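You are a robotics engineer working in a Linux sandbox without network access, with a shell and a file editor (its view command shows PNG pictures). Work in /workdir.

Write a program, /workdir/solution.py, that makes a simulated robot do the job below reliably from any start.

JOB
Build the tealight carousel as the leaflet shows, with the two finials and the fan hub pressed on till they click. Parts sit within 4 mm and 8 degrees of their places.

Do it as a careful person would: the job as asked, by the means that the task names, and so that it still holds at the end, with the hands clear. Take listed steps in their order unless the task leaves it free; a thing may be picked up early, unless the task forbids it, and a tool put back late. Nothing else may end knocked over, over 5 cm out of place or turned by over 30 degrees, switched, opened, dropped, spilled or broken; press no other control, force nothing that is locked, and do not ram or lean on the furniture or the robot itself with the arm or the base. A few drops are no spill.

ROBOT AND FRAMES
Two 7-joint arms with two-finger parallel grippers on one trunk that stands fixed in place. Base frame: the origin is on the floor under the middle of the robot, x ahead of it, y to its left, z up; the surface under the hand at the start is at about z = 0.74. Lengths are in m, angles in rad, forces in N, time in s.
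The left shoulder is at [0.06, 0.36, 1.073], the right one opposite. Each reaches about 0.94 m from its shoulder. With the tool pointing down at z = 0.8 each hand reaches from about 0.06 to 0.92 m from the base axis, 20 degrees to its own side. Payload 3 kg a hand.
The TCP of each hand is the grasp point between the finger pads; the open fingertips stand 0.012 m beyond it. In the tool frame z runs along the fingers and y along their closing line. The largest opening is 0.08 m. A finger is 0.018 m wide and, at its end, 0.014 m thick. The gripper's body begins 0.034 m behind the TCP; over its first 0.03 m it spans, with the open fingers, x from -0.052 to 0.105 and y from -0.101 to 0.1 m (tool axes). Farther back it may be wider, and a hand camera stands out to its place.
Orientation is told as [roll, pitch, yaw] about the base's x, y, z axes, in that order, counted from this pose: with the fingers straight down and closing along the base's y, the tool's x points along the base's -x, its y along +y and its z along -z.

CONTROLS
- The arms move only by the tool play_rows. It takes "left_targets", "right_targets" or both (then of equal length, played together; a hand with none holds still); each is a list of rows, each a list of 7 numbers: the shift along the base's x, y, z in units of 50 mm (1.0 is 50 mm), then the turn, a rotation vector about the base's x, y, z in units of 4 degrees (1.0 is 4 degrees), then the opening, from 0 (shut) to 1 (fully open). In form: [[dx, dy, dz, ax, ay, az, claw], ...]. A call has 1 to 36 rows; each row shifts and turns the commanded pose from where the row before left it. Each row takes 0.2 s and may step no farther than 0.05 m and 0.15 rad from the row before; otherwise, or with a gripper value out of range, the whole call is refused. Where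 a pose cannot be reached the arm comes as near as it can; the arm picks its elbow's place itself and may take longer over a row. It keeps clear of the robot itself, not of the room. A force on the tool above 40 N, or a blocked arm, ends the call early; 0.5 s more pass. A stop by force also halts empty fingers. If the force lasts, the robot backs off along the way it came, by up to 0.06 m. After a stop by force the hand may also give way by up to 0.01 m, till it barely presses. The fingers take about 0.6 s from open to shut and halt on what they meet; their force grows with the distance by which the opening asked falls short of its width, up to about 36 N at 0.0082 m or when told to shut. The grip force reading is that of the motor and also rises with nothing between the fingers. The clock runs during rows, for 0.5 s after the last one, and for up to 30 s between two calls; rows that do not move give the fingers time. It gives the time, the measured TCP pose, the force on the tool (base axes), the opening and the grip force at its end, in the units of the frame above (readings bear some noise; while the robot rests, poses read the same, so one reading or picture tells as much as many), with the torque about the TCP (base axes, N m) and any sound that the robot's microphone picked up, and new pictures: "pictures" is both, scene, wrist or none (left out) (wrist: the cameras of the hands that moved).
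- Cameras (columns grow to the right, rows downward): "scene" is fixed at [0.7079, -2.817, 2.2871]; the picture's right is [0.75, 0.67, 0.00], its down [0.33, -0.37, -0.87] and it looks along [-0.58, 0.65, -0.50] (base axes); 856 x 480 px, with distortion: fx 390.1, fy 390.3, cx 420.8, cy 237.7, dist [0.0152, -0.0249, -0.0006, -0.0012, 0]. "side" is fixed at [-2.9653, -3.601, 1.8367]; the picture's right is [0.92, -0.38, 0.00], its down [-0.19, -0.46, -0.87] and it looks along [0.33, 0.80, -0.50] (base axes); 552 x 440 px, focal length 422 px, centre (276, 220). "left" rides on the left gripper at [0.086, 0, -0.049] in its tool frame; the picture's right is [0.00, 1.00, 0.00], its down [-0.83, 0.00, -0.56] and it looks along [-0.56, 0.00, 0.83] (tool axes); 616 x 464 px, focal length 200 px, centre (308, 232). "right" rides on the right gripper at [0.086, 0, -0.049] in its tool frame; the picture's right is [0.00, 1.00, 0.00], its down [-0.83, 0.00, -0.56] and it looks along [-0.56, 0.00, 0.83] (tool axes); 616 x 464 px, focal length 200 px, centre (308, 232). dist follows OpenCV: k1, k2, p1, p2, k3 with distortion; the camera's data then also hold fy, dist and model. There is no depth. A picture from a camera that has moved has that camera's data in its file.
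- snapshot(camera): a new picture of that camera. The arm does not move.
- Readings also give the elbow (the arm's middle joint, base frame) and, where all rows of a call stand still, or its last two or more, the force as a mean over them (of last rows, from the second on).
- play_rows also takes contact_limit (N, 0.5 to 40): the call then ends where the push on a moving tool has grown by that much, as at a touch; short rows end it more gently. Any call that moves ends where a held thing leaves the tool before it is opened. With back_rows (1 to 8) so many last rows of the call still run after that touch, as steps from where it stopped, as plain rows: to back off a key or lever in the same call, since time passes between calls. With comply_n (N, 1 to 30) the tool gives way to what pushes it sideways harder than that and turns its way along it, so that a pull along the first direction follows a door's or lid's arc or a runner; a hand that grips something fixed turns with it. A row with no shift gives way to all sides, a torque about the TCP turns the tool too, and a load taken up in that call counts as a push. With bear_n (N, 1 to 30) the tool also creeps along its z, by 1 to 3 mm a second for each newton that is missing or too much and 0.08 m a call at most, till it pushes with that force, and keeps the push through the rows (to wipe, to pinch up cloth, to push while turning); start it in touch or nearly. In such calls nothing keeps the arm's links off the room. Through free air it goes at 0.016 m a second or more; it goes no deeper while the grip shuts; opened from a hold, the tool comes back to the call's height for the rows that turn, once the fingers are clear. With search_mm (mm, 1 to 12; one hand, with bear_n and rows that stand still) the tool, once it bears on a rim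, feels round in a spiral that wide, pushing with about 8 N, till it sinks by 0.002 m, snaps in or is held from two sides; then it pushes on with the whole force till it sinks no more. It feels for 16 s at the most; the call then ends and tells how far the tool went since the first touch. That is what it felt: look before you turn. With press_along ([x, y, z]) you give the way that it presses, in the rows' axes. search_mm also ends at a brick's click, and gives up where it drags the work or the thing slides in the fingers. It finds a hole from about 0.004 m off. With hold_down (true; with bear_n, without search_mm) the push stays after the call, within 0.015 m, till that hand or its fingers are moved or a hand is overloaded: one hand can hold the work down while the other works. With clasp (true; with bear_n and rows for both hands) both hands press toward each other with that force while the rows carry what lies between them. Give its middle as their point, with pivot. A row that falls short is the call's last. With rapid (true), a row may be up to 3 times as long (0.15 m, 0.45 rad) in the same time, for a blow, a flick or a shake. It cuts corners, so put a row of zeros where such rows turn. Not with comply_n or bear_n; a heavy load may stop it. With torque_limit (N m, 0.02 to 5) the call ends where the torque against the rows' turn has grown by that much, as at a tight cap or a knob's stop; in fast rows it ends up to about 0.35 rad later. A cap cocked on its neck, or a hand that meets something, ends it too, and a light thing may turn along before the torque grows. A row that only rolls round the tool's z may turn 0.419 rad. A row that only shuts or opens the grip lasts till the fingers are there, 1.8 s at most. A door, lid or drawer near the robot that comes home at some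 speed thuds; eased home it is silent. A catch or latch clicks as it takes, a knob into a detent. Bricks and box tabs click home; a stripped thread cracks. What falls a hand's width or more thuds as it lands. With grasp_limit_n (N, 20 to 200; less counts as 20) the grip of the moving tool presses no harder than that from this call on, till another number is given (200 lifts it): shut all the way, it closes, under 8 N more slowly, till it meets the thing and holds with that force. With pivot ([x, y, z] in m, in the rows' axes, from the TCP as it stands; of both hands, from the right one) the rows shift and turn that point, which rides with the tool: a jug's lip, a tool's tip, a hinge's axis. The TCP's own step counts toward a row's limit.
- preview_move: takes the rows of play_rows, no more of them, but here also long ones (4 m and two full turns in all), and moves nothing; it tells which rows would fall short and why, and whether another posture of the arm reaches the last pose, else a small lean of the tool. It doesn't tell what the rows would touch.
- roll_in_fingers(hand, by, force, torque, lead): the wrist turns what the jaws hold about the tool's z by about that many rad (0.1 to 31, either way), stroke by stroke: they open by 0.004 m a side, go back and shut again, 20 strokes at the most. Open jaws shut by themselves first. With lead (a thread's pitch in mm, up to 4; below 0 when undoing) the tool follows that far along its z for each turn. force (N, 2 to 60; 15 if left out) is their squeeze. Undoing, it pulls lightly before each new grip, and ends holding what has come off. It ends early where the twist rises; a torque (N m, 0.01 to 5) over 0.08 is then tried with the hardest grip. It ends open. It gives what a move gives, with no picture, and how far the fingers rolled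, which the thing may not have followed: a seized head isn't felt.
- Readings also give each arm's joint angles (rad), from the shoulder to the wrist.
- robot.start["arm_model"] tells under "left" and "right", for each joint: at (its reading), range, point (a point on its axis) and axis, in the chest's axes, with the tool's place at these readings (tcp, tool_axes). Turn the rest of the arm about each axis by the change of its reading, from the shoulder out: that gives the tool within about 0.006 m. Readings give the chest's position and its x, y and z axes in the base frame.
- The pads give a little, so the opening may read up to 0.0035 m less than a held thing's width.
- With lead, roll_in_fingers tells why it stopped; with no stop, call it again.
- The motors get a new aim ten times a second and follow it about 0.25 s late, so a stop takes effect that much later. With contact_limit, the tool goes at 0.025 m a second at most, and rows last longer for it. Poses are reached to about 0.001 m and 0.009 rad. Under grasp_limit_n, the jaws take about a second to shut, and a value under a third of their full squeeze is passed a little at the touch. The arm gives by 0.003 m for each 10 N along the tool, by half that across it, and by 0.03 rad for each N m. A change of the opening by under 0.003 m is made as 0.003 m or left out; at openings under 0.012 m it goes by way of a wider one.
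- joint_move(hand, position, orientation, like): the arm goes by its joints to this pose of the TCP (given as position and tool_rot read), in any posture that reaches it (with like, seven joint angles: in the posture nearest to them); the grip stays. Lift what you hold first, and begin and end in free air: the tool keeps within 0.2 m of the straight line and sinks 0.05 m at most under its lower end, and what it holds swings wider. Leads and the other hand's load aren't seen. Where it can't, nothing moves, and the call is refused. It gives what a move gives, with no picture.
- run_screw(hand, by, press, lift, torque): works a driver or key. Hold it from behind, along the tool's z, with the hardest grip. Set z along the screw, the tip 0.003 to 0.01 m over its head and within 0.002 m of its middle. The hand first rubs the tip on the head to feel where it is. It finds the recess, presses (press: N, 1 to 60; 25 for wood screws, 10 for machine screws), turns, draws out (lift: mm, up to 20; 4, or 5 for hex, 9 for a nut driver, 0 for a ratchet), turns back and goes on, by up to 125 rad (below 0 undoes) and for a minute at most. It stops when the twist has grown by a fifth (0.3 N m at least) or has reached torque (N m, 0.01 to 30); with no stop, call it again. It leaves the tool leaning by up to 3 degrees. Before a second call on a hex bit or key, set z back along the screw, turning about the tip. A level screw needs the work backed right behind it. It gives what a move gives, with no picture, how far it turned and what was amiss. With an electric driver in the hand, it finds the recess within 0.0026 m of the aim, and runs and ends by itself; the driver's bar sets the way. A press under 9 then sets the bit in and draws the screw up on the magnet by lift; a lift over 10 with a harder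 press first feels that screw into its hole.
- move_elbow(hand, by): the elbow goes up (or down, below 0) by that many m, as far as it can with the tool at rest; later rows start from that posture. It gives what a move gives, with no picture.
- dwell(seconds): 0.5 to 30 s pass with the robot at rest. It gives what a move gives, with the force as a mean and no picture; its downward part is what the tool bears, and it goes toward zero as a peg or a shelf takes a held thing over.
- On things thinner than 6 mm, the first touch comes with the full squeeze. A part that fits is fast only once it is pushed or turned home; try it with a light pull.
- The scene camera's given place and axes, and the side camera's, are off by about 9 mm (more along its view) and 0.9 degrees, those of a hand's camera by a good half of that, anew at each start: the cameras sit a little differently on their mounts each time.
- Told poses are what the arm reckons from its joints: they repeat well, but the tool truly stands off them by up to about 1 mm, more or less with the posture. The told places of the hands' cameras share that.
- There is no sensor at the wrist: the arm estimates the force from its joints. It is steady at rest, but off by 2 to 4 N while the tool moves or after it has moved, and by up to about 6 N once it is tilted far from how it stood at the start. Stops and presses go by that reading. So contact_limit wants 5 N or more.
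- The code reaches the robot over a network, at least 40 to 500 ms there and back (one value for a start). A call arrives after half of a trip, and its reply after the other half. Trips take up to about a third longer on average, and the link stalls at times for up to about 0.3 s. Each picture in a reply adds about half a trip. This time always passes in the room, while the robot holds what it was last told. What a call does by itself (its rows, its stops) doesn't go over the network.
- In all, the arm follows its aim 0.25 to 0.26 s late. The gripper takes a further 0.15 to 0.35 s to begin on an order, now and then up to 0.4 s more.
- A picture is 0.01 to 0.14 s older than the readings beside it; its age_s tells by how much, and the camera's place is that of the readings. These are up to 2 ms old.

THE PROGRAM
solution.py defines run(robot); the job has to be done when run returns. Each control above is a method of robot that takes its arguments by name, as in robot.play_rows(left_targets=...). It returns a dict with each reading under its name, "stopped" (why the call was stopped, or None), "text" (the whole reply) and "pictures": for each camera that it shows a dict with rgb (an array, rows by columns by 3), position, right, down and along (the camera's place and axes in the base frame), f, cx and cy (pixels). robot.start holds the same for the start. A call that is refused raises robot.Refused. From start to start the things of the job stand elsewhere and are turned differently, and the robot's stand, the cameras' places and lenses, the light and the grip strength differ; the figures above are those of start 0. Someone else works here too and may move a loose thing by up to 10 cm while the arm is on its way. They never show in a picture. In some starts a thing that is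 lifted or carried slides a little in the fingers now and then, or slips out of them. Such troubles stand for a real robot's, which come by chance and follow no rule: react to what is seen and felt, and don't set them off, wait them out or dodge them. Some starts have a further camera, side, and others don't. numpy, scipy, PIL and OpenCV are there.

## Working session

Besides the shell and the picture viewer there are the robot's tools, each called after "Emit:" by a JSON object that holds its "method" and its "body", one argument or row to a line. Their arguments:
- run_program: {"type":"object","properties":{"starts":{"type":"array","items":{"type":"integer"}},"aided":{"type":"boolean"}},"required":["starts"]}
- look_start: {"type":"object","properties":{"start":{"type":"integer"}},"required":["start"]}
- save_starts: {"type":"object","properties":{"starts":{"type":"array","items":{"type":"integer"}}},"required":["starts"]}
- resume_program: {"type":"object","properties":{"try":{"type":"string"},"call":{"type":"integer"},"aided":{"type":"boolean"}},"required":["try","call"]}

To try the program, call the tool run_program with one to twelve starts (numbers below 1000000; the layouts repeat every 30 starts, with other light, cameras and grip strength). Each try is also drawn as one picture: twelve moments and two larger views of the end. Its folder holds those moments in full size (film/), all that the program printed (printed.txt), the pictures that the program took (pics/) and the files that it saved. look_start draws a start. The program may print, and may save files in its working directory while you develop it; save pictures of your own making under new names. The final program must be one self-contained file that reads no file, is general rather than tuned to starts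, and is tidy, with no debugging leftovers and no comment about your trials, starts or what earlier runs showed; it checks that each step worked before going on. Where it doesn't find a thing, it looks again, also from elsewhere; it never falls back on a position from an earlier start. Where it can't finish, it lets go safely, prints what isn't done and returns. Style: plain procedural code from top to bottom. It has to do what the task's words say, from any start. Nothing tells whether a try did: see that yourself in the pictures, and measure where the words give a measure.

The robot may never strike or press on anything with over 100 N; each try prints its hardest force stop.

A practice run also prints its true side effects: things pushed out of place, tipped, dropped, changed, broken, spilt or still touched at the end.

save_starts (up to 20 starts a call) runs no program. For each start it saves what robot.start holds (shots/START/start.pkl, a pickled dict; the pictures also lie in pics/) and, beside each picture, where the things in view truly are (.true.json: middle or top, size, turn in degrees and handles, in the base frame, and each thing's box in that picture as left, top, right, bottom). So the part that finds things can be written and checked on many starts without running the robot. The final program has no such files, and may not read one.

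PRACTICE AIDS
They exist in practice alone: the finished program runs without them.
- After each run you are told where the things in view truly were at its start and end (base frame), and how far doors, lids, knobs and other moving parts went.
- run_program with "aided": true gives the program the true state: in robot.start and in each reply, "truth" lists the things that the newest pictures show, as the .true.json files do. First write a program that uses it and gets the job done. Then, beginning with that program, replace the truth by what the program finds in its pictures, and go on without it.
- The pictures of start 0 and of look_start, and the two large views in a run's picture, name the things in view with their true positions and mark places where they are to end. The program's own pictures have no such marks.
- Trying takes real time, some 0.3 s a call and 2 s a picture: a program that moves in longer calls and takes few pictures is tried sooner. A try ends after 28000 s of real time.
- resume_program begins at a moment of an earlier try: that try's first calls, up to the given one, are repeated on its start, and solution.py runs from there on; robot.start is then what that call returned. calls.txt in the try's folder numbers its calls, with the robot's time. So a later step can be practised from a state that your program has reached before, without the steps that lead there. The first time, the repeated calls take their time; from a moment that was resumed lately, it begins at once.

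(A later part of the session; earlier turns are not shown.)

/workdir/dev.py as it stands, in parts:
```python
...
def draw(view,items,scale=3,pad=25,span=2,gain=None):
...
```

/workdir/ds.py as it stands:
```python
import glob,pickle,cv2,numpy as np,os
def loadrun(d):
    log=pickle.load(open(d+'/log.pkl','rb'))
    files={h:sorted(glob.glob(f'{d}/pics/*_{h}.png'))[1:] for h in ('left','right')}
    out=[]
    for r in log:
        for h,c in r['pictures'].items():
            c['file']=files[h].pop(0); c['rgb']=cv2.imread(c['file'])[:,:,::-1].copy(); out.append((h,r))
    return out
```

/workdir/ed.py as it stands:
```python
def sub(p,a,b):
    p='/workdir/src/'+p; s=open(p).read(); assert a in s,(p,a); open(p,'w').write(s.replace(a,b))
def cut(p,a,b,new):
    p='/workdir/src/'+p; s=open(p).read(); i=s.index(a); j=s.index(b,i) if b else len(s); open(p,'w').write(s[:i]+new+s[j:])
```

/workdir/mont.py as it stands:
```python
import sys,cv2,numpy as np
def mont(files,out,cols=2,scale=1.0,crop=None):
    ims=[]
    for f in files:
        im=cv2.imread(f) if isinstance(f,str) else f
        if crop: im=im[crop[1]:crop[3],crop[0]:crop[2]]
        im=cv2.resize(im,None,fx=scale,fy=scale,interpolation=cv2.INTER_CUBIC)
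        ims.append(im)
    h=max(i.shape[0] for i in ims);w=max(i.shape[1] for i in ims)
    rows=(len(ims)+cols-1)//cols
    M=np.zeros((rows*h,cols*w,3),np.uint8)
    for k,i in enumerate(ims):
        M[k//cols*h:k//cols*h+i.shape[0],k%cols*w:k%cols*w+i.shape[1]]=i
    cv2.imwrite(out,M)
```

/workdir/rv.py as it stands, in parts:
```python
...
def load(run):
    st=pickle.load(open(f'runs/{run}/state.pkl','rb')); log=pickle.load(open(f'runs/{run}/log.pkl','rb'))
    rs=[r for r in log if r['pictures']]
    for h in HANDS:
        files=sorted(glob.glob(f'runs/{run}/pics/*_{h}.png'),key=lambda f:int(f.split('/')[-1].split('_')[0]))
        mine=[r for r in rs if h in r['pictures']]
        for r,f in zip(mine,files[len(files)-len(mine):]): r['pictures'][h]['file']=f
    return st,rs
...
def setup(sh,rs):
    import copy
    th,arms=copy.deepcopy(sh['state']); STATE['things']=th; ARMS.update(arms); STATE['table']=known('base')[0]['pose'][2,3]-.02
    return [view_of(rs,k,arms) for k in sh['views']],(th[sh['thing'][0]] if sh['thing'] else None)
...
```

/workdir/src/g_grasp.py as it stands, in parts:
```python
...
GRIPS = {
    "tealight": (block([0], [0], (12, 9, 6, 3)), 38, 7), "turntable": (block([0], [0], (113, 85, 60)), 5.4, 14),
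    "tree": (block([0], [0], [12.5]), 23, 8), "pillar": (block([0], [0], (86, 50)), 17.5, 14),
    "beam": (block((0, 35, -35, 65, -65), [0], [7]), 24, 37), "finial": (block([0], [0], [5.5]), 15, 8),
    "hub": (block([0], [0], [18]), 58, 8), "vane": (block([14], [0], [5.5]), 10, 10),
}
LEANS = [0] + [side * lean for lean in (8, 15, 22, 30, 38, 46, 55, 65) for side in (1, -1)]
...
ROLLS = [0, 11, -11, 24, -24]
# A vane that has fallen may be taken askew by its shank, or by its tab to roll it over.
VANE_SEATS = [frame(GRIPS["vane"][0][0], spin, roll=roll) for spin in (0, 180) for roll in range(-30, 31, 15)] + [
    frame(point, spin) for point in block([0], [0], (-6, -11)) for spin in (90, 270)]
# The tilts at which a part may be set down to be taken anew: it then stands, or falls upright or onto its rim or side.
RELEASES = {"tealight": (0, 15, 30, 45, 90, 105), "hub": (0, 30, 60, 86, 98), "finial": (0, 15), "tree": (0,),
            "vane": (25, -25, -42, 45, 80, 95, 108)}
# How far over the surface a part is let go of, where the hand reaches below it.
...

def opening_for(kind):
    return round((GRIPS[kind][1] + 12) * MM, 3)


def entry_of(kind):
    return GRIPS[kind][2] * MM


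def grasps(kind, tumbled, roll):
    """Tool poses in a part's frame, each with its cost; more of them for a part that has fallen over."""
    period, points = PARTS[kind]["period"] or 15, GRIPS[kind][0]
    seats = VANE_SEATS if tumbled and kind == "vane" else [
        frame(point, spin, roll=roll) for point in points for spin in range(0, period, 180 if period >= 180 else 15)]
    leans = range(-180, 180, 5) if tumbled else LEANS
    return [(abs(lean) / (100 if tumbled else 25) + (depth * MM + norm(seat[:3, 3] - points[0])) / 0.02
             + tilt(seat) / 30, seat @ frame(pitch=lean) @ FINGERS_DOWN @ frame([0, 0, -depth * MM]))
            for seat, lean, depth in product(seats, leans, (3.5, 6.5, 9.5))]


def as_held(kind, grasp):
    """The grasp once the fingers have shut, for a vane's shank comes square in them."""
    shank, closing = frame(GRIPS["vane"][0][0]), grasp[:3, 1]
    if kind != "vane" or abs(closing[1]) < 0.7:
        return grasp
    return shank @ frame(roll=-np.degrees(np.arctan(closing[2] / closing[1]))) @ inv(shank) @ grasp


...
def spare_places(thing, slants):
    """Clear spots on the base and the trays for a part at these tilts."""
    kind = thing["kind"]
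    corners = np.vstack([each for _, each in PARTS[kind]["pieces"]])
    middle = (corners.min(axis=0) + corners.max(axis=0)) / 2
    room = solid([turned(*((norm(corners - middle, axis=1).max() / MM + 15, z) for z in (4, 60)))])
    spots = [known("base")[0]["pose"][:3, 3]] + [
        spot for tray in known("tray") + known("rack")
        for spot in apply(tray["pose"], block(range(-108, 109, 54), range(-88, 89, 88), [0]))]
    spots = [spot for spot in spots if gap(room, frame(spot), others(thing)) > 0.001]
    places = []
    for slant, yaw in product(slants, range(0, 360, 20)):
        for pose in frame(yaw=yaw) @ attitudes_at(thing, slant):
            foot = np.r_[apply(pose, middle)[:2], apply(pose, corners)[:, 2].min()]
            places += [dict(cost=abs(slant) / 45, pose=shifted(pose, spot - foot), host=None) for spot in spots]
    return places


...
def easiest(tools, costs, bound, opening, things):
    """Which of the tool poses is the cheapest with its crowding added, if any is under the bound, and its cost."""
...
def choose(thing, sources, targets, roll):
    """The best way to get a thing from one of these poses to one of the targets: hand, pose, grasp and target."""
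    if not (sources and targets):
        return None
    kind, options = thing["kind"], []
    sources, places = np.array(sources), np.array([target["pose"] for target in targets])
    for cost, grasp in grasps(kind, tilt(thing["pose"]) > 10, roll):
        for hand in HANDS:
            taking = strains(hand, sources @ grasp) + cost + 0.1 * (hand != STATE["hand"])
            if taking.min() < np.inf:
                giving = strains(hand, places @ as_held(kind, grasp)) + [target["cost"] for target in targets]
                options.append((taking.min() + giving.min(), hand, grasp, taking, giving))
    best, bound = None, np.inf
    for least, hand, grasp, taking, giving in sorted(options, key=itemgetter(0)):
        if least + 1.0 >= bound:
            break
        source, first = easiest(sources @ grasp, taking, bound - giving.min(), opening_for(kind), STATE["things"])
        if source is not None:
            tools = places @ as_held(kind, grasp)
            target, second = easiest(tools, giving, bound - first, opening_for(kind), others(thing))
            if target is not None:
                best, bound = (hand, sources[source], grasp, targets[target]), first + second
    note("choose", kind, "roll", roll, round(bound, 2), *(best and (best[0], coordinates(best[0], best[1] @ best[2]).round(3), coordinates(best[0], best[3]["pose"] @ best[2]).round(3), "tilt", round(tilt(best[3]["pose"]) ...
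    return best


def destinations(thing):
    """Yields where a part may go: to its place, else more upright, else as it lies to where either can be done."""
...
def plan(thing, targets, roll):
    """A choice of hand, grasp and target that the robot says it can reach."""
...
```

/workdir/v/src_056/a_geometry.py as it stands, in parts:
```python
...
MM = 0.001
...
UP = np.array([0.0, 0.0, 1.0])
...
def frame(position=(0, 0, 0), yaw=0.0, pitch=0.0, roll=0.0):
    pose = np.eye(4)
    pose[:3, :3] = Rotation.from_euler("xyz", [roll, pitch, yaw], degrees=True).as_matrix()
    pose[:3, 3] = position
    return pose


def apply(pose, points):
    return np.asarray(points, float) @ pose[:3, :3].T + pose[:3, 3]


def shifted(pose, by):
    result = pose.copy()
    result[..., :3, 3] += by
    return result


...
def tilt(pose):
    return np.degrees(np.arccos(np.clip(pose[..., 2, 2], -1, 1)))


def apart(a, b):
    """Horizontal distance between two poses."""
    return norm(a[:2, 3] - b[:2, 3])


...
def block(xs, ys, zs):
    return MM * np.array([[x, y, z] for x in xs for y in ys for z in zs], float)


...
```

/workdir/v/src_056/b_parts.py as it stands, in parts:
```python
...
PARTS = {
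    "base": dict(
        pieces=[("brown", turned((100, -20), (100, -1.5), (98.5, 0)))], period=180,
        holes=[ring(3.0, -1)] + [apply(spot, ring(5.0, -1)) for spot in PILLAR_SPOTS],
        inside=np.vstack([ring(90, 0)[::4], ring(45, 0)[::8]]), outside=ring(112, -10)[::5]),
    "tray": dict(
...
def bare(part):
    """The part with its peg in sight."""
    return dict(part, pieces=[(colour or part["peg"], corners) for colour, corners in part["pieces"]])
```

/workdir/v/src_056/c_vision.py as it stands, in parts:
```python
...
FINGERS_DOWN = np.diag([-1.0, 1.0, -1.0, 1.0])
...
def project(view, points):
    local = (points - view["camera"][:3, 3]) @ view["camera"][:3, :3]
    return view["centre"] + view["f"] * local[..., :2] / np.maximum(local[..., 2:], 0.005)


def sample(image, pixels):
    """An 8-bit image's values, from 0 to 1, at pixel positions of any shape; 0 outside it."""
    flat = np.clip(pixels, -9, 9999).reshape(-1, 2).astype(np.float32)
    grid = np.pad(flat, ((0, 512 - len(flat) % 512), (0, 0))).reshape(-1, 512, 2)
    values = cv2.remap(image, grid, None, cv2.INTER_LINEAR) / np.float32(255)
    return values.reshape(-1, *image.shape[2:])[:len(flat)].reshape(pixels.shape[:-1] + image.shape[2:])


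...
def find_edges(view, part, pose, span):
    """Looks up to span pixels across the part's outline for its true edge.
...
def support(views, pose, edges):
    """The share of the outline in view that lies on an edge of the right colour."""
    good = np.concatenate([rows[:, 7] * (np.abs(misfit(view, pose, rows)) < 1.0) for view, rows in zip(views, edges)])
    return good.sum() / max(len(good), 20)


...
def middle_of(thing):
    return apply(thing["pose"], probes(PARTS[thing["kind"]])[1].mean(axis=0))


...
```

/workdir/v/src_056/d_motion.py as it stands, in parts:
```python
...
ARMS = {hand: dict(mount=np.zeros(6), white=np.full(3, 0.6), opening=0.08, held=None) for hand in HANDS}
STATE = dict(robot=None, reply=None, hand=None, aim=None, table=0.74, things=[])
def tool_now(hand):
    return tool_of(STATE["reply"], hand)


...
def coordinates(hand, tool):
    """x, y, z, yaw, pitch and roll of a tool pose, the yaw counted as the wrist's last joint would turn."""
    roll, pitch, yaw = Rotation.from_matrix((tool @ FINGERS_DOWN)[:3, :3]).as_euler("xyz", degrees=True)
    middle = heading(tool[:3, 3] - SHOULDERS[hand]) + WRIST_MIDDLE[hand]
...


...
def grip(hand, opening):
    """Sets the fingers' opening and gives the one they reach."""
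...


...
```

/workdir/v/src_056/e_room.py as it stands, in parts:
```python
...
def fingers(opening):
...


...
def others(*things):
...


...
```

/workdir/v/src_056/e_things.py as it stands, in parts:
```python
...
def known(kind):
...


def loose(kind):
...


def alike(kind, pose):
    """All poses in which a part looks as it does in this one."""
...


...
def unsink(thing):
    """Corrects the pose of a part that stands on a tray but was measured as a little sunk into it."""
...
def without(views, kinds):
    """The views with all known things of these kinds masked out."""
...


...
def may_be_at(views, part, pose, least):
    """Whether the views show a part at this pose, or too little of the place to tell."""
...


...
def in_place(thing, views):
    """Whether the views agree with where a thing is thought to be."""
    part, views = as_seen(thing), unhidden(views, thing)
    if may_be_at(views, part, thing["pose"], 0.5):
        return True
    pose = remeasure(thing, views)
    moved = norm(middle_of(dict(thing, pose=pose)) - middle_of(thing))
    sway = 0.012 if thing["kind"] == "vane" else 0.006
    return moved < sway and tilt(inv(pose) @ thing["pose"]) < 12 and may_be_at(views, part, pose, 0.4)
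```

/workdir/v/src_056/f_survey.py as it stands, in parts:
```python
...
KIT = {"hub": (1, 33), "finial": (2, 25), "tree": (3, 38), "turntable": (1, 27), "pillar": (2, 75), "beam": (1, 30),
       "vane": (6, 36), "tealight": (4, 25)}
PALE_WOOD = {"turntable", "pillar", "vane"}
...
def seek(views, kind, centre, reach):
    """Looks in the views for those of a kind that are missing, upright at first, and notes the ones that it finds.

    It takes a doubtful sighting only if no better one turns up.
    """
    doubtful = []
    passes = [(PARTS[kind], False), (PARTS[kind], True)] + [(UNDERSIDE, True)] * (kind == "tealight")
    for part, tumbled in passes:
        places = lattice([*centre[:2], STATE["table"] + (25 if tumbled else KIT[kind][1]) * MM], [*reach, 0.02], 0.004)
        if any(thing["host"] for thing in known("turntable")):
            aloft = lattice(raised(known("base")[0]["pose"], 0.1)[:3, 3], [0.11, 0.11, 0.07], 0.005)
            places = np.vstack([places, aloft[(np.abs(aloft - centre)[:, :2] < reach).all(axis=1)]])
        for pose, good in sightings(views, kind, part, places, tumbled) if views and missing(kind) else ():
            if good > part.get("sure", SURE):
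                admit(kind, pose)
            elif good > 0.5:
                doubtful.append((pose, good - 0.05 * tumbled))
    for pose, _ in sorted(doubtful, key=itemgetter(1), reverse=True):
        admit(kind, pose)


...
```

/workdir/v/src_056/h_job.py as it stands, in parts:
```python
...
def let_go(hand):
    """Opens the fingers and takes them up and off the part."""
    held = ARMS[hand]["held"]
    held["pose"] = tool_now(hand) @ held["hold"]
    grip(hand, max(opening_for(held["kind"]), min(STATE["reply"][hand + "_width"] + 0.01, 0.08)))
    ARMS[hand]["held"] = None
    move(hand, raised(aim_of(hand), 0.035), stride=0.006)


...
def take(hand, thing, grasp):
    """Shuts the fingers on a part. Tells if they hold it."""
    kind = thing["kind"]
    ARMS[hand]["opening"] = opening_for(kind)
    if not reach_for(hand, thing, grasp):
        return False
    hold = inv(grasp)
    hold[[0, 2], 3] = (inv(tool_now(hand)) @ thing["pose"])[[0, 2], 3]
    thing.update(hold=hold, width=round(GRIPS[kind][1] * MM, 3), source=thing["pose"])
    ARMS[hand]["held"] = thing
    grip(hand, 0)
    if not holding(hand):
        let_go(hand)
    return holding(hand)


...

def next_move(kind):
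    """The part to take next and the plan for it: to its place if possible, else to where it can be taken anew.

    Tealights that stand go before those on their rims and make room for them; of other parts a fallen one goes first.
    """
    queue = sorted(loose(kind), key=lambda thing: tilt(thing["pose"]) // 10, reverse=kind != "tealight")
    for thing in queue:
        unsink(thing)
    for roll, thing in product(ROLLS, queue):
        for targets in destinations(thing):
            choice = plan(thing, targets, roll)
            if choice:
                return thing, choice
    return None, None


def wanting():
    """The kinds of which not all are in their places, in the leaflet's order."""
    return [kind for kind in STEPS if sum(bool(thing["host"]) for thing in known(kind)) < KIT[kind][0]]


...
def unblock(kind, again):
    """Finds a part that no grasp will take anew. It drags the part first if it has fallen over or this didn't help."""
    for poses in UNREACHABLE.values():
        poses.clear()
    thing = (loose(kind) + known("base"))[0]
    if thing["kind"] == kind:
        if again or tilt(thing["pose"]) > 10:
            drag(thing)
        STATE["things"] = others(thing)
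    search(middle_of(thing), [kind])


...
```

```bash
cd /workdir && cat x/common.py; echo -----; cat t38.py; echo ----; cat nv.py; echo ---; cat rc.py; echo ---; cat rs.py; echo; echo ---; cat rv.py
```

```text
import pickle, base64, copy, time, traceback
LOG, SHOTS, CHECKS, VIEWS = [], [], {}, []
NOTES = open("notes.txt", "w")
OFFSET = [0]
FAULT = globals().get("FAULT")
T0 = time.time()
def note(*a):
    print(*[np.round(x, 4).tolist() if isinstance(x, np.ndarray) else x for x in a], file=NOTES, flush=True)
def say(*a):
    if a[0] != "enough": return note("SAY", *a)
    note("SAY", *a); print(*a)
class Spy:
    def __init__(self, robot):
        self.robot = robot; self.start = robot.start; self.Refused = robot.Refused
    def __getattr__(self, name):
        def call(**k):
            try:
                r = (name == "play_rows" and FAULT and FAULT(self.robot, k)) or getattr(self.robot, name)(**k)
            except self.Refused as e:
                note("  refused", name, e); raise
            if name in ("play_rows", "joint_move", "move_elbow"):
                h = "left" if "left_targets" in k or k.get("hand") == "left" else "right"
                extra = {a: b for a, b in r.items() if not a.startswith(("left_", "right_", "chest")) and "allow a turn" not in a and "head pan" not in a and "stops so far" not in a and a not in ("time", "stopped", "text", "pictures", "truth", "head pan tilt")}
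                note("  #%d" % (len(LOG) + 1 + OFFSET[0]), name[0], h[0], len(k.get(h + "_targets", [])), {a: b for a, b in k.items() if "targets" not in a and a != "pictures"} or "",
                     "t=%.1f" % r["time"], r[h + "_position"], np.degrees(r[h + "_tool_rot"]).round(1), "F", np.array(r[h + "_ft_force"]).round(1), "w", r[h + "_width"], r[h + "_grip_force"], r["stopped"] or "", extra or "", r[h + "_elbow"] if name == "move_elbow" else "", "PIC%d" % len(VIEWS) if r.get("pictures") else "")
            elif "fall short" in r.get("text", ""):
                note("  preview", r["text"][:300].replace("\n", " "))
            LOG.append({**r, "pictures": {c: {a: b for a, b in p.items() if a != "rgb"} for c, p in r.get("pictures", {}).items()}})
            return r
        return call
plain_view = make_view
def make_view(*a):
    view = plain_view(*a)
    view["index"] = len(VIEWS)
    VIEWS.append(len(LOG) - 1)
    return view
def record(tag, thing, views, pose, good):
    things = copy.deepcopy((STATE["things"], ARMS))
    SHOTS.append(dict(tag=tag, call=len(LOG) + OFFSET[0], thing=[k for k, t in enumerate(STATE["things"]) if t is thing], kind=thing["kind"], views=[v["index"] for v in views], pose=pose, good=good, state=things))
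class Enough(Exception):
    pass
def checkpoint(tag):
    n = len(LOG) + OFFSET[0]
    if tag not in globals().get("ONLY", STEPS):
        raise Enough()
    note("CHECKPOINT", n, tag, "real %.0f" % (time.time() - T0))
    CHECKS[n] = pickle.dumps((ARMS, {k: v for k, v in STATE.items() if k not in ("robot", "views", "reply")}))
plain_stock = take_stock
def take_stock():
    r = STATE["robot"].start
    if not RESUMES or r["time"] < 1:
        return plain_stock()
    key = np.r_[r["left_position"], r["right_position"], r["time"] / 1000]
    call, blob, _, refind = min(RESUMES, key=lambda each: norm(key - each[2]))
    arms, state = pickle.loads(base64.b64decode(blob))
    OFFSET[0] = call
    ARMS.update(arms); STATE.update(state)
    for kind in refind:
        thing = [t for t in known(kind) if not t["host"]][-1]
        STATE["things"] = others(thing)
        search(middle_of(thing), [kind])
    return True
plain_run = run
def run(robot):
    try:
        plain_run(Spy(robot))
    except Enough:
        say("enough")
    except Exception:
        note(traceback.format_exc()); print(traceback.format_exc()[-600:])
    finally:
        pickle.dump(LOG, open("log.pkl", "wb"))
        pickle.dump(dict(offset=OFFSET[0], shots=SHOTS, checks=CHECKS, things=STATE["things"], arms=ARMS), open("state.pkl", "wb"))
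-----
# replan offline at a checkpoint: t38.py RUN:call:kind
from rv import *
import dev,sys,time,pickle
def note(*a):
    if 'choose' in a[0]: print('   %.0fs'%(time.time()-t),*[x.round(2).tolist() if isinstance(x,np.ndarray) else x for x in a[1:]],flush=True)
dev.note=note
for spec in sys.argv[1:]:
    run,call,kind=spec.split(':'); st=pickle.load(open(f'runs/{run}/state.pkl','rb'))
    call=min(st['checks'],key=lambda c:abs(c-int(call)))
    arms,state=pickle.loads(st['checks'][call]); ARMS.update(arms); STATE.update(state)
    th=max((x for x in known(kind) if not x['host']),key=lambda x:tilt(x['pose'])); t=time.time()
    print(run,call,(middle_of(th)/MM).round(),round(tilt(th['pose'])),round(heading(th['pose'][:3,2])),'base',known('base')[0]['pose'][:2,3].round(3))
    for k,tg in enumerate(destinations(th)):
        c=choose(th,alike(kind,th['pose']),tg,0)
        if c: print('   stage',k,'grasp at',(c[2][:3,3]/MM).round(),c[3]['host'] and c[3]['host']['kind']); break
----
#!/usr/bin/env python3
# nv.py RUN from to : notes between calls, compact
import sys,re
run,a,b=sys.argv[1],int(sys.argv[2]),int(sys.argv[3]); n=0
for l in open(f'/workdir/runs/{run}/notes.txt'):
    m=re.match(r'  #(\d+)',l)
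    if m: n=int(m.group(1))
    if a<=n<=b and not re.match(r'(left|right|chest|the )',l):
        l=re.sub(r'stopped in row (\d+) \(\w+ hand\): the force on the tool changed.*',r'STOP\1',l.rstrip())
        print(l.replace(', ',' ').replace("'",'')[:200])
---
#!/usr/bin/env python3
# rc.py RUN:call ... : the number in calls.txt that belongs to a checkpoint
import sys,pickle
for spec in sys.argv[1:]:
    if ':' not in spec: continue
    run,call=spec.split(':')[:2]; call=int(call)
    st=pickle.load(open(f'/workdir/runs/{run}/state.pkl','rb')); log=pickle.load(open(f'/workdir/runs/{run}/log.pkl','rb'))
    k=call-1-st.get('offset',0)
    while 'left_position' not in log[k]: k-=1
    t=log[k]['time']; L=[l.split() for l in open(f'/workdir/runs/{run}/calls.txt')]
    best=min((l for l in L if l[3]!='preview_move'),key=lambda l:abs(float(l[1])-t))
    print(run,call,'->',best[0],best[3],round(float(best[1])-t,2),'ok' if call in st['checks'] else 'NO CHECKPOINT')
---
#!/usr/bin/env python3
# rs.py RUN call : the search views nearest to a call, with all known things outlined
from rv import *
run,call=sys.argv[1],int(sys.argv[2]); st,rs=load(run); sc=float(sys.argv[3]) if len(sys.argv)>3 else 1.2
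sh=min((s for s in st['shots'] if s['tag'] in('search','survey') and s['views']),key=lambda s:abs(s['call']-call))
views,_=setup(sh,rs); ims=[]
for v in views:
    im=np.clip(v['rgb'][...,::-1]*(170/255/v['white'].mean()),0,255).astype('u1'); im=cv2.resize(im,None,fx=sc,fy=sc,interpolation=cv2.INTER_CUBIC)
    for t in STATE['things']:
        if t['kind'] in KIT and np.abs(project(v,middle_of(t))-v['centre']).max()<330:
            for o in outlines(v,PARTS[t['kind']],t['pose']):
                for u in o[2]: cv2.circle(im,tuple(((u+.5)*sc-.5).round().astype(int).clip(-9,9999).tolist()),0,(0,255,255) if t['host'] else (255,0,255),-1)
    h,w=im.shape[:2]; ims.append(im[::-1,::-1][int(h*.28):,int(w*.1):int(w*.9)].copy())
print(sh['call']); mont(ims,'v/r.png',2)

---
#!/usr/bin/env python3
# rv.py RUN [kind[:tag] | a-b] [size] [cols]: overlays of the fits
from dev import *
def load(run):
    st=pickle.load(open(f'runs/{run}/state.pkl','rb')); log=pickle.load(open(f'runs/{run}/log.pkl','rb'))
    rs=[r for r in log if r['pictures']]
    for h in HANDS:
        files=sorted(glob.glob(f'runs/{run}/pics/*_{h}.png'),key=lambda f:int(f.split('/')[-1].split('_')[0]))
        mine=[r for r in rs if h in r['pictures']]
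        for r,f in zip(mine,files[len(files)-len(mine):]): r['pictures'][h]['file']=f
    return st,rs
def view_of(rs,k,arms):
    r=rs[k]; h=list(r['pictures'])[0]; p=r['pictures'][h]
    p['rgb']=cv2.imread(p['file'])[:,:,::-1].copy()
    v=make_view(r,p,h,arms[h]['mount'],arms[h]['white']); v['index']=k
    return v
def setup(sh,rs):
    import copy
    th,arms=copy.deepcopy(sh['state']); STATE['things']=th; ARMS.update(arms); STATE['table']=known('base')[0]['pose'][2,3]-.02
    return [view_of(rs,k,arms) for k in sh['views']],(th[sh['thing'][0]] if sh['thing'] else None)
if __name__=='__main__':
    run=sys.argv[1]; sel=sys.argv[2]; size=int(sys.argv[3]) if len(sys.argv)>3 else 400; cols=int(sys.argv[4]) if len(sys.argv)>4 else 4
    st,rs=load(run); ims=[]
    for i,sh in enumerate(st['shots']):
        if sel[0].isdigit():
            a,b=map(int,sel.split('-'))
            if not a<=sh['call']<=b: continue
        elif sh['kind']!=sel.split(':')[0] or (':' in sel and sh['tag']!=sel.split(':')[1]): continue
        views,thing=setup(sh,rs)
        if sh['tag']=='locate': views=unhidden(views,thing)
        for v in views:
            try: im=draw(v,[(PARTS[sh['kind']],sh['pose'])],size,15)
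            except Exception as e: continue
            cv2.putText(im,f"{i} #{sh['call']} {sh['tag']} v{v['index']} {sh['good']:.2f}",(3,14),0,0.5,(0,255,0),1); ims.append(im)
    mont(ims[:24],'v/r.png',cols)
```

```bash
cd /workdir && cat dev.py | head -30; cat > t44.py <<'EOF'
# share of the outline in view for each admitted sighting of a search: t44.py RUN...
from rv import *
import dev,multiprocessing as mp
dev.note=lambda *a:None
def one(run):
    st,rs=load(run); out=[]; seen=[]
    for sh in st['shots']:
        if sh['tag']!='search' or not sh['views']: continue
        views,_=setup(sh,rs)
        for t in list(STATE['things']):
            if t['kind'] in KIT and not t['host'] and tilt(t['pose'])>7 and not any(np.allclose(t['pose'],p) for p in seen):
                seen.append(t['pose']); kind=t['kind']; keep=STATE['things']; STATE['things']=others(t)
                fakes={"leaflet",kind}|(PALE_WOOD if kind in PALE_WOOD else set())
                w=without(views,fakes); part=bare(PARTS[kind])
                e=[find_edges(v,part,t['pose'],2) for v in w]; a=[find_edges(v,part,t['pose'],2) for v in views]
                out.append('%s #%d %s z%.0f tilt %.0f shown %d of %d = %.2f support %.2f all %.2f'%(run,sh['call'],kind,(middle_of(t)[2]-STATE['table'])/MM,tilt(t['pose']),sum(map(len,e)),sum(map(len,a)),sum(map(len,e))/max(1,sum(map(len,a))),support(w,t['pose'],e),support(views,t['pose'],a)))
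                STATE['things']=keep
    return out
if __name__=='__main__':
    with mp.Pool(2) as p:
        for o in p.imap(one,sys.argv[1:]):
            for l in o: print(l,flush=True)
EOF
python3 t44.py $(ls runs | grep -E "^05[78]")
```

```text
import glob,sys,time,pickle
exec(''.join(open(f).read() for f in sorted(glob.glob('/workdir/src/[a-y]_*.py'))))
from ds import loadrun
from mont import mont
np.set_printoptions(precision=2,suppress=True,linewidth=170)
def draw(view,items,scale=3,pad=25,span=2,gain=None):
    "items: [(part,pose)] ; crop around them, rot180"
    P=np.vstack([o[2] for part,pose in items for o in outlines(view,part,pose)])
    x0,y0=np.clip(P.min(0)-pad,0,[600,450]).astype(int);x1,y1=np.clip(P.max(0)+pad,[x0+8,y0+8],[616,464]).astype(int)
    im=np.clip(view['rgb'][y0:y1,x0:x1,::-1]*(gain or 170/255/view['white'].mean()),0,255).astype('u1')
    if scale>20: scale=scale/max(im.shape[:2])
    im=cv2.resize(im,None,fx=scale,fy=scale,interpolation=cv2.INTER_CUBIC)
    for part,pose in items:
        for o in outlines(view,part,pose):
            for u in o[2]:
                q=((u-[x0,y0]+.5)*scale-.5); cv2.circle(im,(int(q[0]*8),int(q[1]*8)),6,(0,255,255) if sample(view['free'],u[None])[0]>.99 else (255,0,255),-1,cv2.LINE_AA,3)
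    return im[::-1,::-1].copy()
def whiteof(views,base):
    pts=apply(base,np.array([0.12*toward(a)-0.02*UP for a in range(0,360,5)]))
    c=np.vstack([sample(v['rgb'],project(v,pts))[sample(v['free'],project(v,pts))>.99] for v in views])
    c=c[np.ptp(np.log(c+5),axis=1)<0.25]
    return np.median(c[c.sum(1)>=np.median(c.sum(1))],0)
_mv=make_view
def make_view(r,p,h,m,w):
    w=np.array(w,float); return _mv(r,p,h,m,w/255 if w.max()>2 else w)
def dataset(s):
    L=loadrun(f'runs/007_start{s}'); cal=pickle.load(open(f'runs/007_start{s}/cal.pkl','rb'))
    return {h:[make_view(r,r['pictures'][h],h,cal[h][0],cal[h][1]) for hh,r in L if hh==h] for h in HANDS},cal['right'][2]
def rect(view,o,u,v,ur,vr,res=1.0,grid=50):
    a=np.arange(ur[0],ur[1],res)*MM;b=np.arange(vr[1],vr[0],-res)*MM
057_start180 #184 tealight z38 tilt 91 shown 236 of 236 = 1.00 support 0.90 all 0.90
057_start180 #555 vane z28 tilt 46 shown 361 of 361 = 1.00 support 0.91 all 0.91
057_start180 #584 vane z35 tilt 55 shown 356 of 356 = 1.00 support 0.94 all 0.94
057_start180 #613 vane z38 tilt 90 shown 360 of 360 = 1.00 support 0.88 all 0.88
057_start181 #635 vane z36 tilt 172 shown 260 of 351 = 0.74 support 0.93 all 0.90
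057_start181 #736 vane z35 tilt 30 shown 357 of 357 = 1.00 support 0.90 all 0.90
057_start182 #584 vane z32 tilt 154 shown 339 of 339 = 1.00 support 0.93 all 0.93
057_start182 #613 vane z34 tilt 27 shown 334 of 341 = 0.98 support 0.89 all 0.89
057_start182 #643 vane z31 tilt 148 shown 242 of 331 = 0.73 support 0.49 all 0.39
057_start182 #673 vane z36 tilt 30 shown 330 of 335 = 0.99 support 0.93 all 0.92
057_start183 #578 vane z34 tilt 171 shown 252 of 358 = 0.70 support 0.97 all 0.95
057_start183 #607 vane z36 tilt 23 shown 365 of 365 = 1.00 support 0.99 all 0.99
057_start183 #636 vane z34 tilt 26 shown 344 of 361 = 0.95 support 0.96 all 0.93
057_start184 #101 tealight z19 tilt 92 shown 54 of 54 = 1.00 support 0.47 all 0.47
057_start184 #596 vane z33 tilt 24 shown 344 of 344 = 1.00 support 0.92 all 0.92
057_start184 #625 vane z26 tilt 10 shown 337 of 337 = 1.00 support 0.96 all 0.96
057_start184 #654 vane z34 tilt 28 shown 345 of 345 = 1.00 support 0.92 all 0.92
057_start184 #683 vane z41 tilt 61 shown 329 of 359 = 0.92 support 0.92 all 0.91
057_start185 #152 tealight z18 tilt 91 shown 144 of 247 = 0.58 support 0.56 all 0.57
057_start185 #211 tealight z36 tilt 89 shown 195 of 195 = 1.00 support 0.81 all 0.81
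057_start185 #627 vane z31 tilt 154 shown 350 of 350 = 1.00 support 0.99 all 0.99
057_start185 #656 vane z35 tilt 31 shown 342 of 349 = 0.98 support 0.93 all 0.92
057_start185 #685 vane z36 tilt 22 shown 360 of 360 = 1.00 support 0.95 all 0.95
057_start185 #714 vane z28 tilt 126 shown 344 of 360 = 0.96 support 0.71 all 0.70
057_start186 #548 vane z44 tilt 58 shown 344 of 383 = 0.90 support 0.94 all 0.93
057_start186 #577 vane z39 tilt 13 shown 353 of 362 = 0.98 support 0.94 all 0.95
057_start186 #637 vane z36 tilt 26 shown 360 of 360 = 1.00 support 0.97 all 0.97
057_start187 #529 vane z34 tilt 168 shown 271 of 374 = 0.72 support 0.93 all 0.90
057_start187 #647 vane z36 tilt 22 shown 393 of 393 = 1.00 support 0.91 all 0.91
057_start188 #523 vane z34 tilt 31 shown 352 of 359 = 0.98 support 0.74 all 0.74
057_start188 #552 vane z26 tilt 159 shown 374 of 374 = 1.00 support 0.96 all 0.96
057_start188 #581 vane z35 tilt 30 shown 318 of 358 = 0.89 support 0.91 all 0.88
057_start188 #640 vane z34 tilt 169 shown 248 of 364 = 0.68 support 0.91 all 0.88
057_start189 #522 vane z36 tilt 24 shown 382 of 382 = 1.00 support 0.97 all 0.97
057_start189 #564 vane z40 tilt 90 shown 391 of 429 = 0.91 support 0.95 all 0.92
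057_start189 #593 vane z35 tilt 29 shown 355 of 363 = 0.98 support 0.90 all 0.89
057_start189 #622 vane z37 tilt 23 shown 374 of 376 = 0.99 support 0.94 all 0.95
057_start190 #528 vane z34 tilt 29 shown 337 of 348 = 0.97 support 0.94 all 0.95
057_start190 #557 vane z27 tilt 21 shown 279 of 345 = 0.81 support 0.81 all 0.78
057_start190 #586 vane z38 tilt 69 shown 358 of 358 = 1.00 support 0.96 all 0.96
057_start190 #645 vane z17 tilt 137 shown 355 of 355 = 1.00 support 0.98 all 0.98
057_start191 #273 tree z43 tilt 104 shown 198 of 198 = 1.00 support 0.56 all 0.56
057_start191 #358 tree z11 tilt 98 shown 224 of 224 = 1.00 support 0.59 all 0.59
057_start191 #385 tree z10 tilt 107 shown 173 of 173 = 1.00 support 0.65 all 0.65
057_start191 #409 tree z11 tilt 100 shown 170 of 170 = 1.00 support 0.66 all 0.66
057_start191 #422 tree z13 tilt 93 shown 172 of 172 = 1.00 support 0.59 all 0.59
057_start191 #435 tree z9 tilt 111 shown 166 of 166 = 1.00 support 0.62 all 0.62
058_start182 #707 vane z34 tilt 27 shown 29 of 40 = 0.72 support 0.46 all 0.56
058_start182 #707 vane z31 tilt 148 shown 49 of 66 = 0.74 support 0.22 all 0.31
058_start182 #707 vane z36 tilt 30 shown 59 of 63 = 0.94 support 0.60 all 0.60
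058_start182 #707 vane z26 tilt 170 shown 356 of 356 = 1.00 support 0.99 all 0.99
058_start182 #757 vane z36 tilt 159 shown 266 of 342 = 0.78 support 0.52 all 0.47
058_start182 #783 vane z37 tilt 160 shown 264 of 341 = 0.77 support 0.50 all 0.43
058_start182 #839 vane z36 tilt 30 shown 340 of 340 = 1.00 support 0.93 all 0.93
```

```bash
cd /workdir && sed -i 's/and tilt(t\[.pose.\])>7 and/and (tilt(t["pose"])>7 or middle_of(t)[2]-STATE["table"]>0.06 and t["kind"]!="pillar") and/' t44.py && python3 t44.py 057_start181 057_start187 058_start182 | awk '{print}' | grep -v "z[0-5][0-9] "; grep -n "cand" runs/058_start182/notes.txt | tail -12 | cut -c1-150
```

```text
057_start181 #707 vane z167 tilt 2 shown 24 of 111 = 0.22 support 0.52 all 0.34
057_start187 #618 vane z166 tilt 2 shown 112 of 172 = 0.65 support 0.14 all 0.10
058_start182 #815 vane z171 tilt 4 shown 46 of 80 = 0.57 support 0.63 all 0.42
224:  cand vane True [-90.3024, 315.3488, 19.1411] 53 score 0.62 good 0.13 low 26.2 True
225:  cand vane True [-80.2788, 337.7604, 1.3484] 152 score 0.59 good 0.23 low 10.7 False
226:  cand vane True [-80.1027, 310.0636, 20.129] 57 score 0.67 good 0.29 low 19.9 True
227:  cand vane True [-99.4333, 298.08, 8.3582] 23 score 0.68 good 0.41 low 2.6 False
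228:  cand vane True [-79.28, 321.6167, -4.4681] 57 score 0.54 good 0.12 low -7.2 False
229:  cand vane True [-92.1182, 307.3085, -10.3664] 37 score 0.60 good 0.28 low -24.2 False
230:  cand vane True [-85.0726, 323.6019, -4.9561] 137 score 0.61 good 0.14 low -18.0 False
242:  cand vane False [-95.0413, 311.7464, 12.7587] 1 score 0.75 good 0.14 low 15.2 True
243:  cand vane False [-86.6332, 308.9786, 19.4481] 6 score 0.76 good 0.44 low 23.8 True
244:  cand vane False [4.0817, 103.073, 151.384] 4 score 0.73 good 0.70 low 157.5 True
269:  cand vane False [-86.4745, 308.7647, 22.6356] 7 score 0.77 good 0.46 low 23.5 True
270:  cand vane False [-131.4481, 293.9349, 15.6468] 30 score 0.78 good 0.92 low 19.2 True
```

```bash
cd /workdir && python3 rs.py 058_start182 815 1.0 && cp v/r.png v/r1.png && python3 rs.py 057_start181 707 1.0
```

```text
815
707
```

View /workdir/v/r1.png

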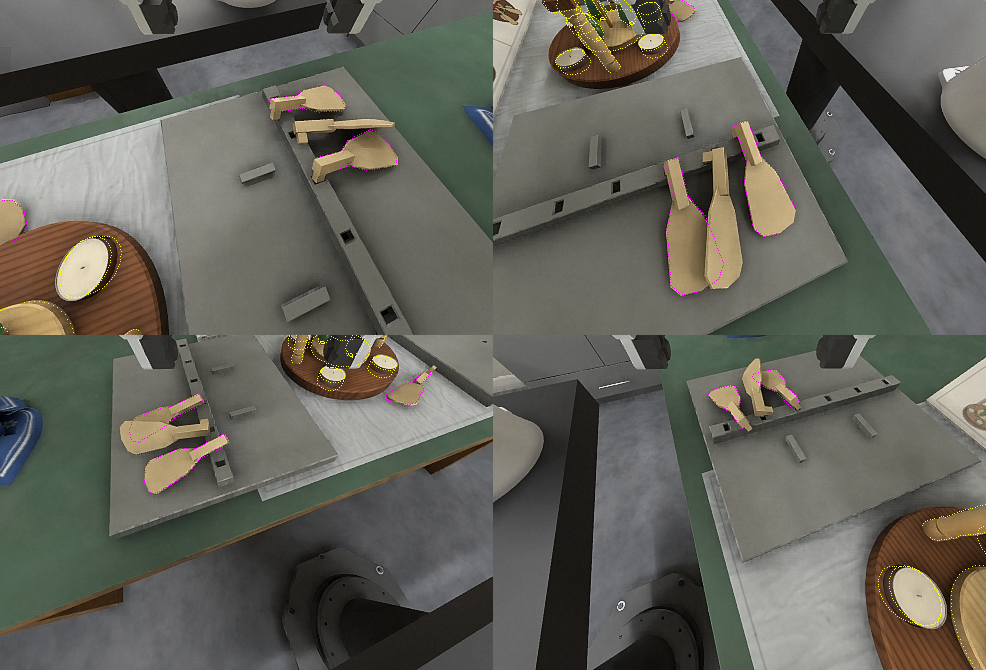

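```bash
cd /workdir && cat > t45.py <<'EOF'
from rv import *
import dev
dev.note=lambda *a:None
for run,call in (('057_start181',707),('057_start187',618),('058_start182',815)):
    st,rs=load(run); sh=[s for s in st['shots'] if s['tag']=='search' and s['call']==call][0]
    views,_=setup(sh,rs)
    for t in known('vane'):
        if not t['host'] and middle_of(t)[2]-STATE['table']>.1:
            print(run,((middle_of(t)-known('base')[0]['pose'][:3,3])/MM).round(),[ (project(v,middle_of(t)).round().tolist(), float(sample(v['free'],project(v,middle_of(t)[None]))[0])) for v in views],[round(float((sample(v['free'],project(v,apply(t['pose'],PARTS['vane']['inside'])))>.99).mean()),2) for v in views])
            print('   seated',[((middle_of(o)-known('base')[0]['pose'][:3,3])/MM).round().tolist() for o in known('vane') if o['host']])
EOF
python3 t45.py
```

```text
057_start181 [-75.  32. 147.] [([776.0, 256.0], 0.0), ([360.0, 423.0], 0.0), ([54.0, 370.0], 1.0), ([-1333.0, -2502.0], 0.0)] [0.0, 0.0, 1.0, 0.0]
   seated [[-60.0, 37.0, 155.0], [1.0, 71.0, 155.0]]
057_start187 [-30.  71. 146.] [([466.0, 413.0], 0.0), ([181.0, 421.0], 1.0), ([-375.0, 43.0], 0.0), ([1154.0, -120.0], 0.0)] [0.0, 0.69, 0.0, 0.0]
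   seated [[2.0, 71.0, 154.0], [-59.0, 38.0, 155.0]]
058_start182 [  4. 103. 151.] [([953.0, -651.0], 0.0), ([539.0, 386.0], 1.0), ([249.0, 428.0], 0.0), ([-137.0, 265.0], 0.0)] [0.0, 0.81, 0.0, 0.0]
   seated [[6.0, 71.0, 154.0], [-57.0, 41.0, 154.0]]
```

```bash
cd /workdir && cat > t46.py <<'EOF'
# close overlays of the fallen part in searches: t46.py RUN:call ...
from rv import *
import dev
dev.note=lambda *a:None
ims=[]
for spec in sys.argv[1:]:
    run,call=spec.split(':'); st,rs=load(run)
    sh=min((s for s in st['shots'] if s['tag']=='search' and s['views']),key=lambda s:abs(s['call']-int(call)))
    views,_=setup(sh,rs); t=max((t for t in STATE['things'] if t['kind'] in KIT and not t['host']),key=lambda t:tilt(t['pose']))
    for v in views:
        try: ims.append(draw(v,[(bare(PARTS[t['kind']]),t['pose'])],300,35))
        except Exception as e: pass
mont(ims,'v/r.png',4)
EOF
python3 t46.py 057_start191:273 057_start191:358 057_start191:409
```

```text
(no output)
```

View /workdir/v/r.png

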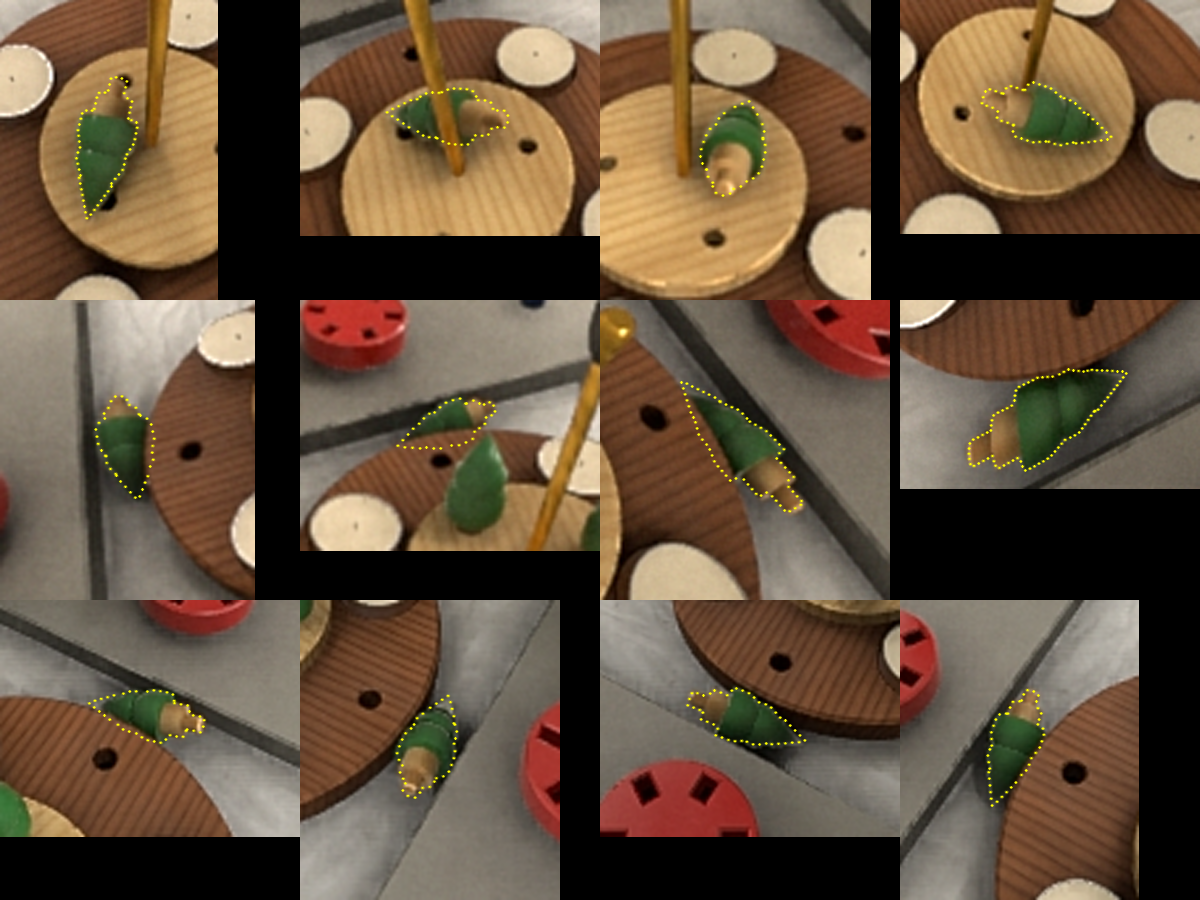

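```bash
cd /workdir && cat > /tmp/e1.py <<'EOF'
from ed import *
g='g_grasp.py'; h='h_job.py'
cut(g,'# A vane that has fallen may be taken askew','# The tilts at which','''# A vane that has fallen may be taken askew by its shank, or by its tab to roll it over.
VANE_SEATS = [frame(GRIPS["vane"][0][0], spin, roll=roll) for spin in (0, 180) for roll in range(-30, 31, 15)] + [
    frame(point, spin) for point in block([0], [0], (-6, -11)) for spin in (90, 270)]
# A tree that lies in a narrow place may be taken between its tip and its foot.
TREE_TIP, TREE_LENGTH = 47.5 * MM * UP, 0.055
''')
cut(g,'def opening_for(kind):','def entry_of','''def width_in(kind, grasp):
    return TREE_LENGTH if kind == "tree" and abs(grasp[2, 1]) > 0.7 else round(GRIPS[kind][1] * MM, 3)


def opening_for(kind, grasp):
    return round(width_in(kind, grasp) + 0.012, 3)


''')
cut(g,'def grasps(kind, tumbled, roll):','def as_held','''def grasps(kind, tumbled, roll):
    """Tool poses in a part's frame, each with its cost; more of them for a part that has fallen over."""
    period, points = PARTS[kind]["period"] or 15, GRIPS[kind][0]
    seats = [frame(point, spin, roll=roll) for point in points for spin in range(0, period, 15 if period < 180 else 180)]
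    if tumbled and kind == "vane":
        seats = VANE_SEATS
    if tumbled and kind == "tree":
        seats += [frame(TREE_TIP, roll=side * 90 + roll) @ frame([0, -side * TREE_LENGTH / 2, 0]) for side in (1, -1)]
    leans = range(-180, 180, 5) if tumbled else LEANS
    return [(abs(lean) / (100 if tumbled else 25) + (depth * MM + norm(seat[:3, 3] - points[0])) / 0.02
             + tilt(seat) / 30, seat @ frame(pitch=lean) @ FINGERS_DOWN @ frame([0, 0, -depth * MM]))
            for seat, lean, depth in product(seats, leans, (3.5, 6.5, 9.5))]


''')
sub(g,'''            places += [dict(cost=abs(slant) / 45, pose=shifted(pose, spot - foot), host=None) for spot in spots]
''','''            places += [dict(cost=abs(slant) / 45 + 2 * norm(spot - thing["pose"][:3, 3]), host=None,
                            pose=shifted(pose, spot - foot)) for spot in spots]
''')
sub(g,'''        source, first = easiest(sources @ grasp, taking, bound - giving.min(), opening_for(kind), STATE["things"])
        if source is not None:
            tools = places @ as_held(kind, grasp)
            target, second = easiest(tools, giving, bound - first, opening_for(kind), others(thing))
''','''        opening = opening_for(kind, grasp)
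        source, first = easiest(sources @ grasp, taking, bound - giving.min(), opening, STATE["things"])
        if source is not None:
            target, second = easiest(places @ as_held(kind, grasp), giving, bound - first, opening, others(thing))
''')
sub(h,'''    grip(hand, max(opening_for(held["kind"]), min(STATE["reply"][hand + "_width"] + 0.01, 0.08)))''',
'''    grip(hand, max(held["width"] + 0.012, min(STATE["reply"][hand + "_width"] + 0.01, 0.08)))''')
sub(h,'''    ARMS[hand]["opening"] = opening_for(kind)
''','''    ARMS[hand]["opening"] = opening_for(kind, grasp)
''')
sub(h,'''    hold = inv(grasp)
    hold[[0, 2], 3] = (inv(tool_now(hand)) @ thing["pose"])[[0, 2], 3]
    thing.update(hold=hold, width=round(GRIPS[kind][1] * MM, 3), source=thing["pose"])
''','''    hold = inv(as_held(kind, grasp))
    hold[[0, 2], 3] += (inv(tool_now(hand)) @ thing["pose"] - inv(grasp))[[0, 2], 3]
    thing.update(hold=hold, width=width_in(kind, grasp), source=thing["pose"])
''')
cut(h,'def next_move(kind):','def wanting','''def queue_of(kind):
    """The loose parts of a kind in the order in which they are taken.

    Tealights that stand go before those on their rims and make room for them. Of other parts a fallen one goes first,
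    and one that has fallen onto the carousel is cleared away before any more are fitted round it.
    """
    queue = sorted(loose(kind), key=lambda thing: tilt(thing["pose"]) // 10, reverse=kind != "tealight")
    in_the_way = [thing for thing in queue if apart(thing["pose"], known("base")[0]["pose"]) < 0.09]
    return in_the_way if in_the_way and kind != "tealight" else queue


def next_move(kind):
    """The part to take next and the plan for it: to its place if possible, else to where it can be taken anew."""
    for thing in loose(kind):
        unsink(thing)
    for roll, thing in product(ROLLS, queue_of(kind)):
        for targets in destinations(thing):
            choice = plan(thing, targets, roll)
            if choice:
                return thing, choice
    return None, None


''')
sub(h,'thing = (loose(kind) + known("base"))[0]','thing = (queue_of(kind) + known("base"))[0]')
sub('e_things.py','''    sway = 0.012 if thing["kind"] == "vane" else 0.006
    return moved < sway and tilt(inv(pose) @ thing["pose"]) < 12 and may_be_at(views, part, pose, 0.4)''',
'''    sway, least = (0.012, 0.6) if thing["kind"] == "vane" else (0.006, 0.4)
    return moved < sway and tilt(inv(pose) @ thing["pose"]) < 12 and may_be_at(views, part, pose, least)''')
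sub('f_survey.py','''            places = np.vstack([places, aloft[(np.abs(aloft - centre)[:, :2] < reach).all(axis=1)]])
''','''            seen_twice = sum(sample(view["free"], project(view, aloft)) for view in views) > 1.5
            places = np.vstack([places, aloft[seen_twice & (np.abs(aloft - centre)[:, :2] < reach).all(axis=1)]])
''')
EOF
cp /tmp/e1.py e1.py && python3 e1.py && rm e1.py && grep -n "opening_for" src/*.py && awk 'length>120 && !/#DEV/' src/*.py
cat > t47.py <<'EOF'
# offline plan for the most tilted loose part at checkpoints: t47.py RUN:call:kind ...
from rv import *
import dev,multiprocessing as mp
dev.note=lambda *a:None
def solve(th):
    for roll in ROLLS:
        for k,tg in enumerate(destinations(th)):
            c=choose(th,alike(th['kind'],th['pose']),tg,roll)
            if c: return roll,k,c
def one(spec):
    run,call,kind=spec.split(':'); st=pickle.load(open(f'runs/{run}/state.pkl','rb'))
    call=min(st['checks'],key=lambda c:abs(c-int(call)))
    arms,state=pickle.loads(st['checks'][call]); ARMS.update(arms); STATE.update(state)
    th=max(loose(kind),key=lambda x:tilt(x['pose'])); t=time.time(); unsink(th)
    head='%s %d rel %s tilt %.0f'%(run,call,((middle_of(th)-known('base')[0]['pose'][:3,3])/MM).round(),tilt(th['pose']))
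    r=solve(th)
    if not r: return head+' NONE %.0fs'%(time.time()-t)
    roll,k,c=r; tool=c[1]@c[2]
    return head+' roll %d stage %d %s w %.3f at %s tool %s low %.1f %.0fs'%(roll,k,c[0][0],width_in(kind,c[2]),(c[2][:3,3]/MM).round(),coordinates(c[0],tool)[3:].round(),(apply(tool,fingers(opening_for(kind,c[2]))['points'])[:,2].min()-STATE['table'])/MM,time.time()-t)
if __name__=='__main__':
    with mp.Pool(2) as p:
        for l in p.imap(one,sys.argv[1:]): print(l,flush=True)
EOF
python3 t47.py 057_start191:{273,358,385,409,422,435}:tree
```

```text
src/g_grasp.py:30:def opening_for(kind, grasp):
src/g_grasp.py:154:        opening = opening_for(kind, grasp)
src/h_job.py:58:    ARMS[hand]["opening"] = opening_for(kind, grasp)
    seats = [frame(point, spin, roll=roll) for point in points for spin in range(0, period, 15 if period < 180 else 180)]
057_start191 273 rel [  3. -27.  23.] tilt 104 NONE 298s
057_start191 358 rel [ -14. -109.   -9.] tilt 98 NONE 156s
057_start191 385 rel [ -11. -108.  -10.] tilt 107 NONE 139s
057_start191 409 rel [   3. -109.   -9.] tilt 100 NONE 159s
057_start191 422 rel [   3. -109.   -7.] tilt 93 NONE 196s
Still running in the background as job /tmp/bash_jobs.1000/ded18890e8bb (pid 24396).
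```

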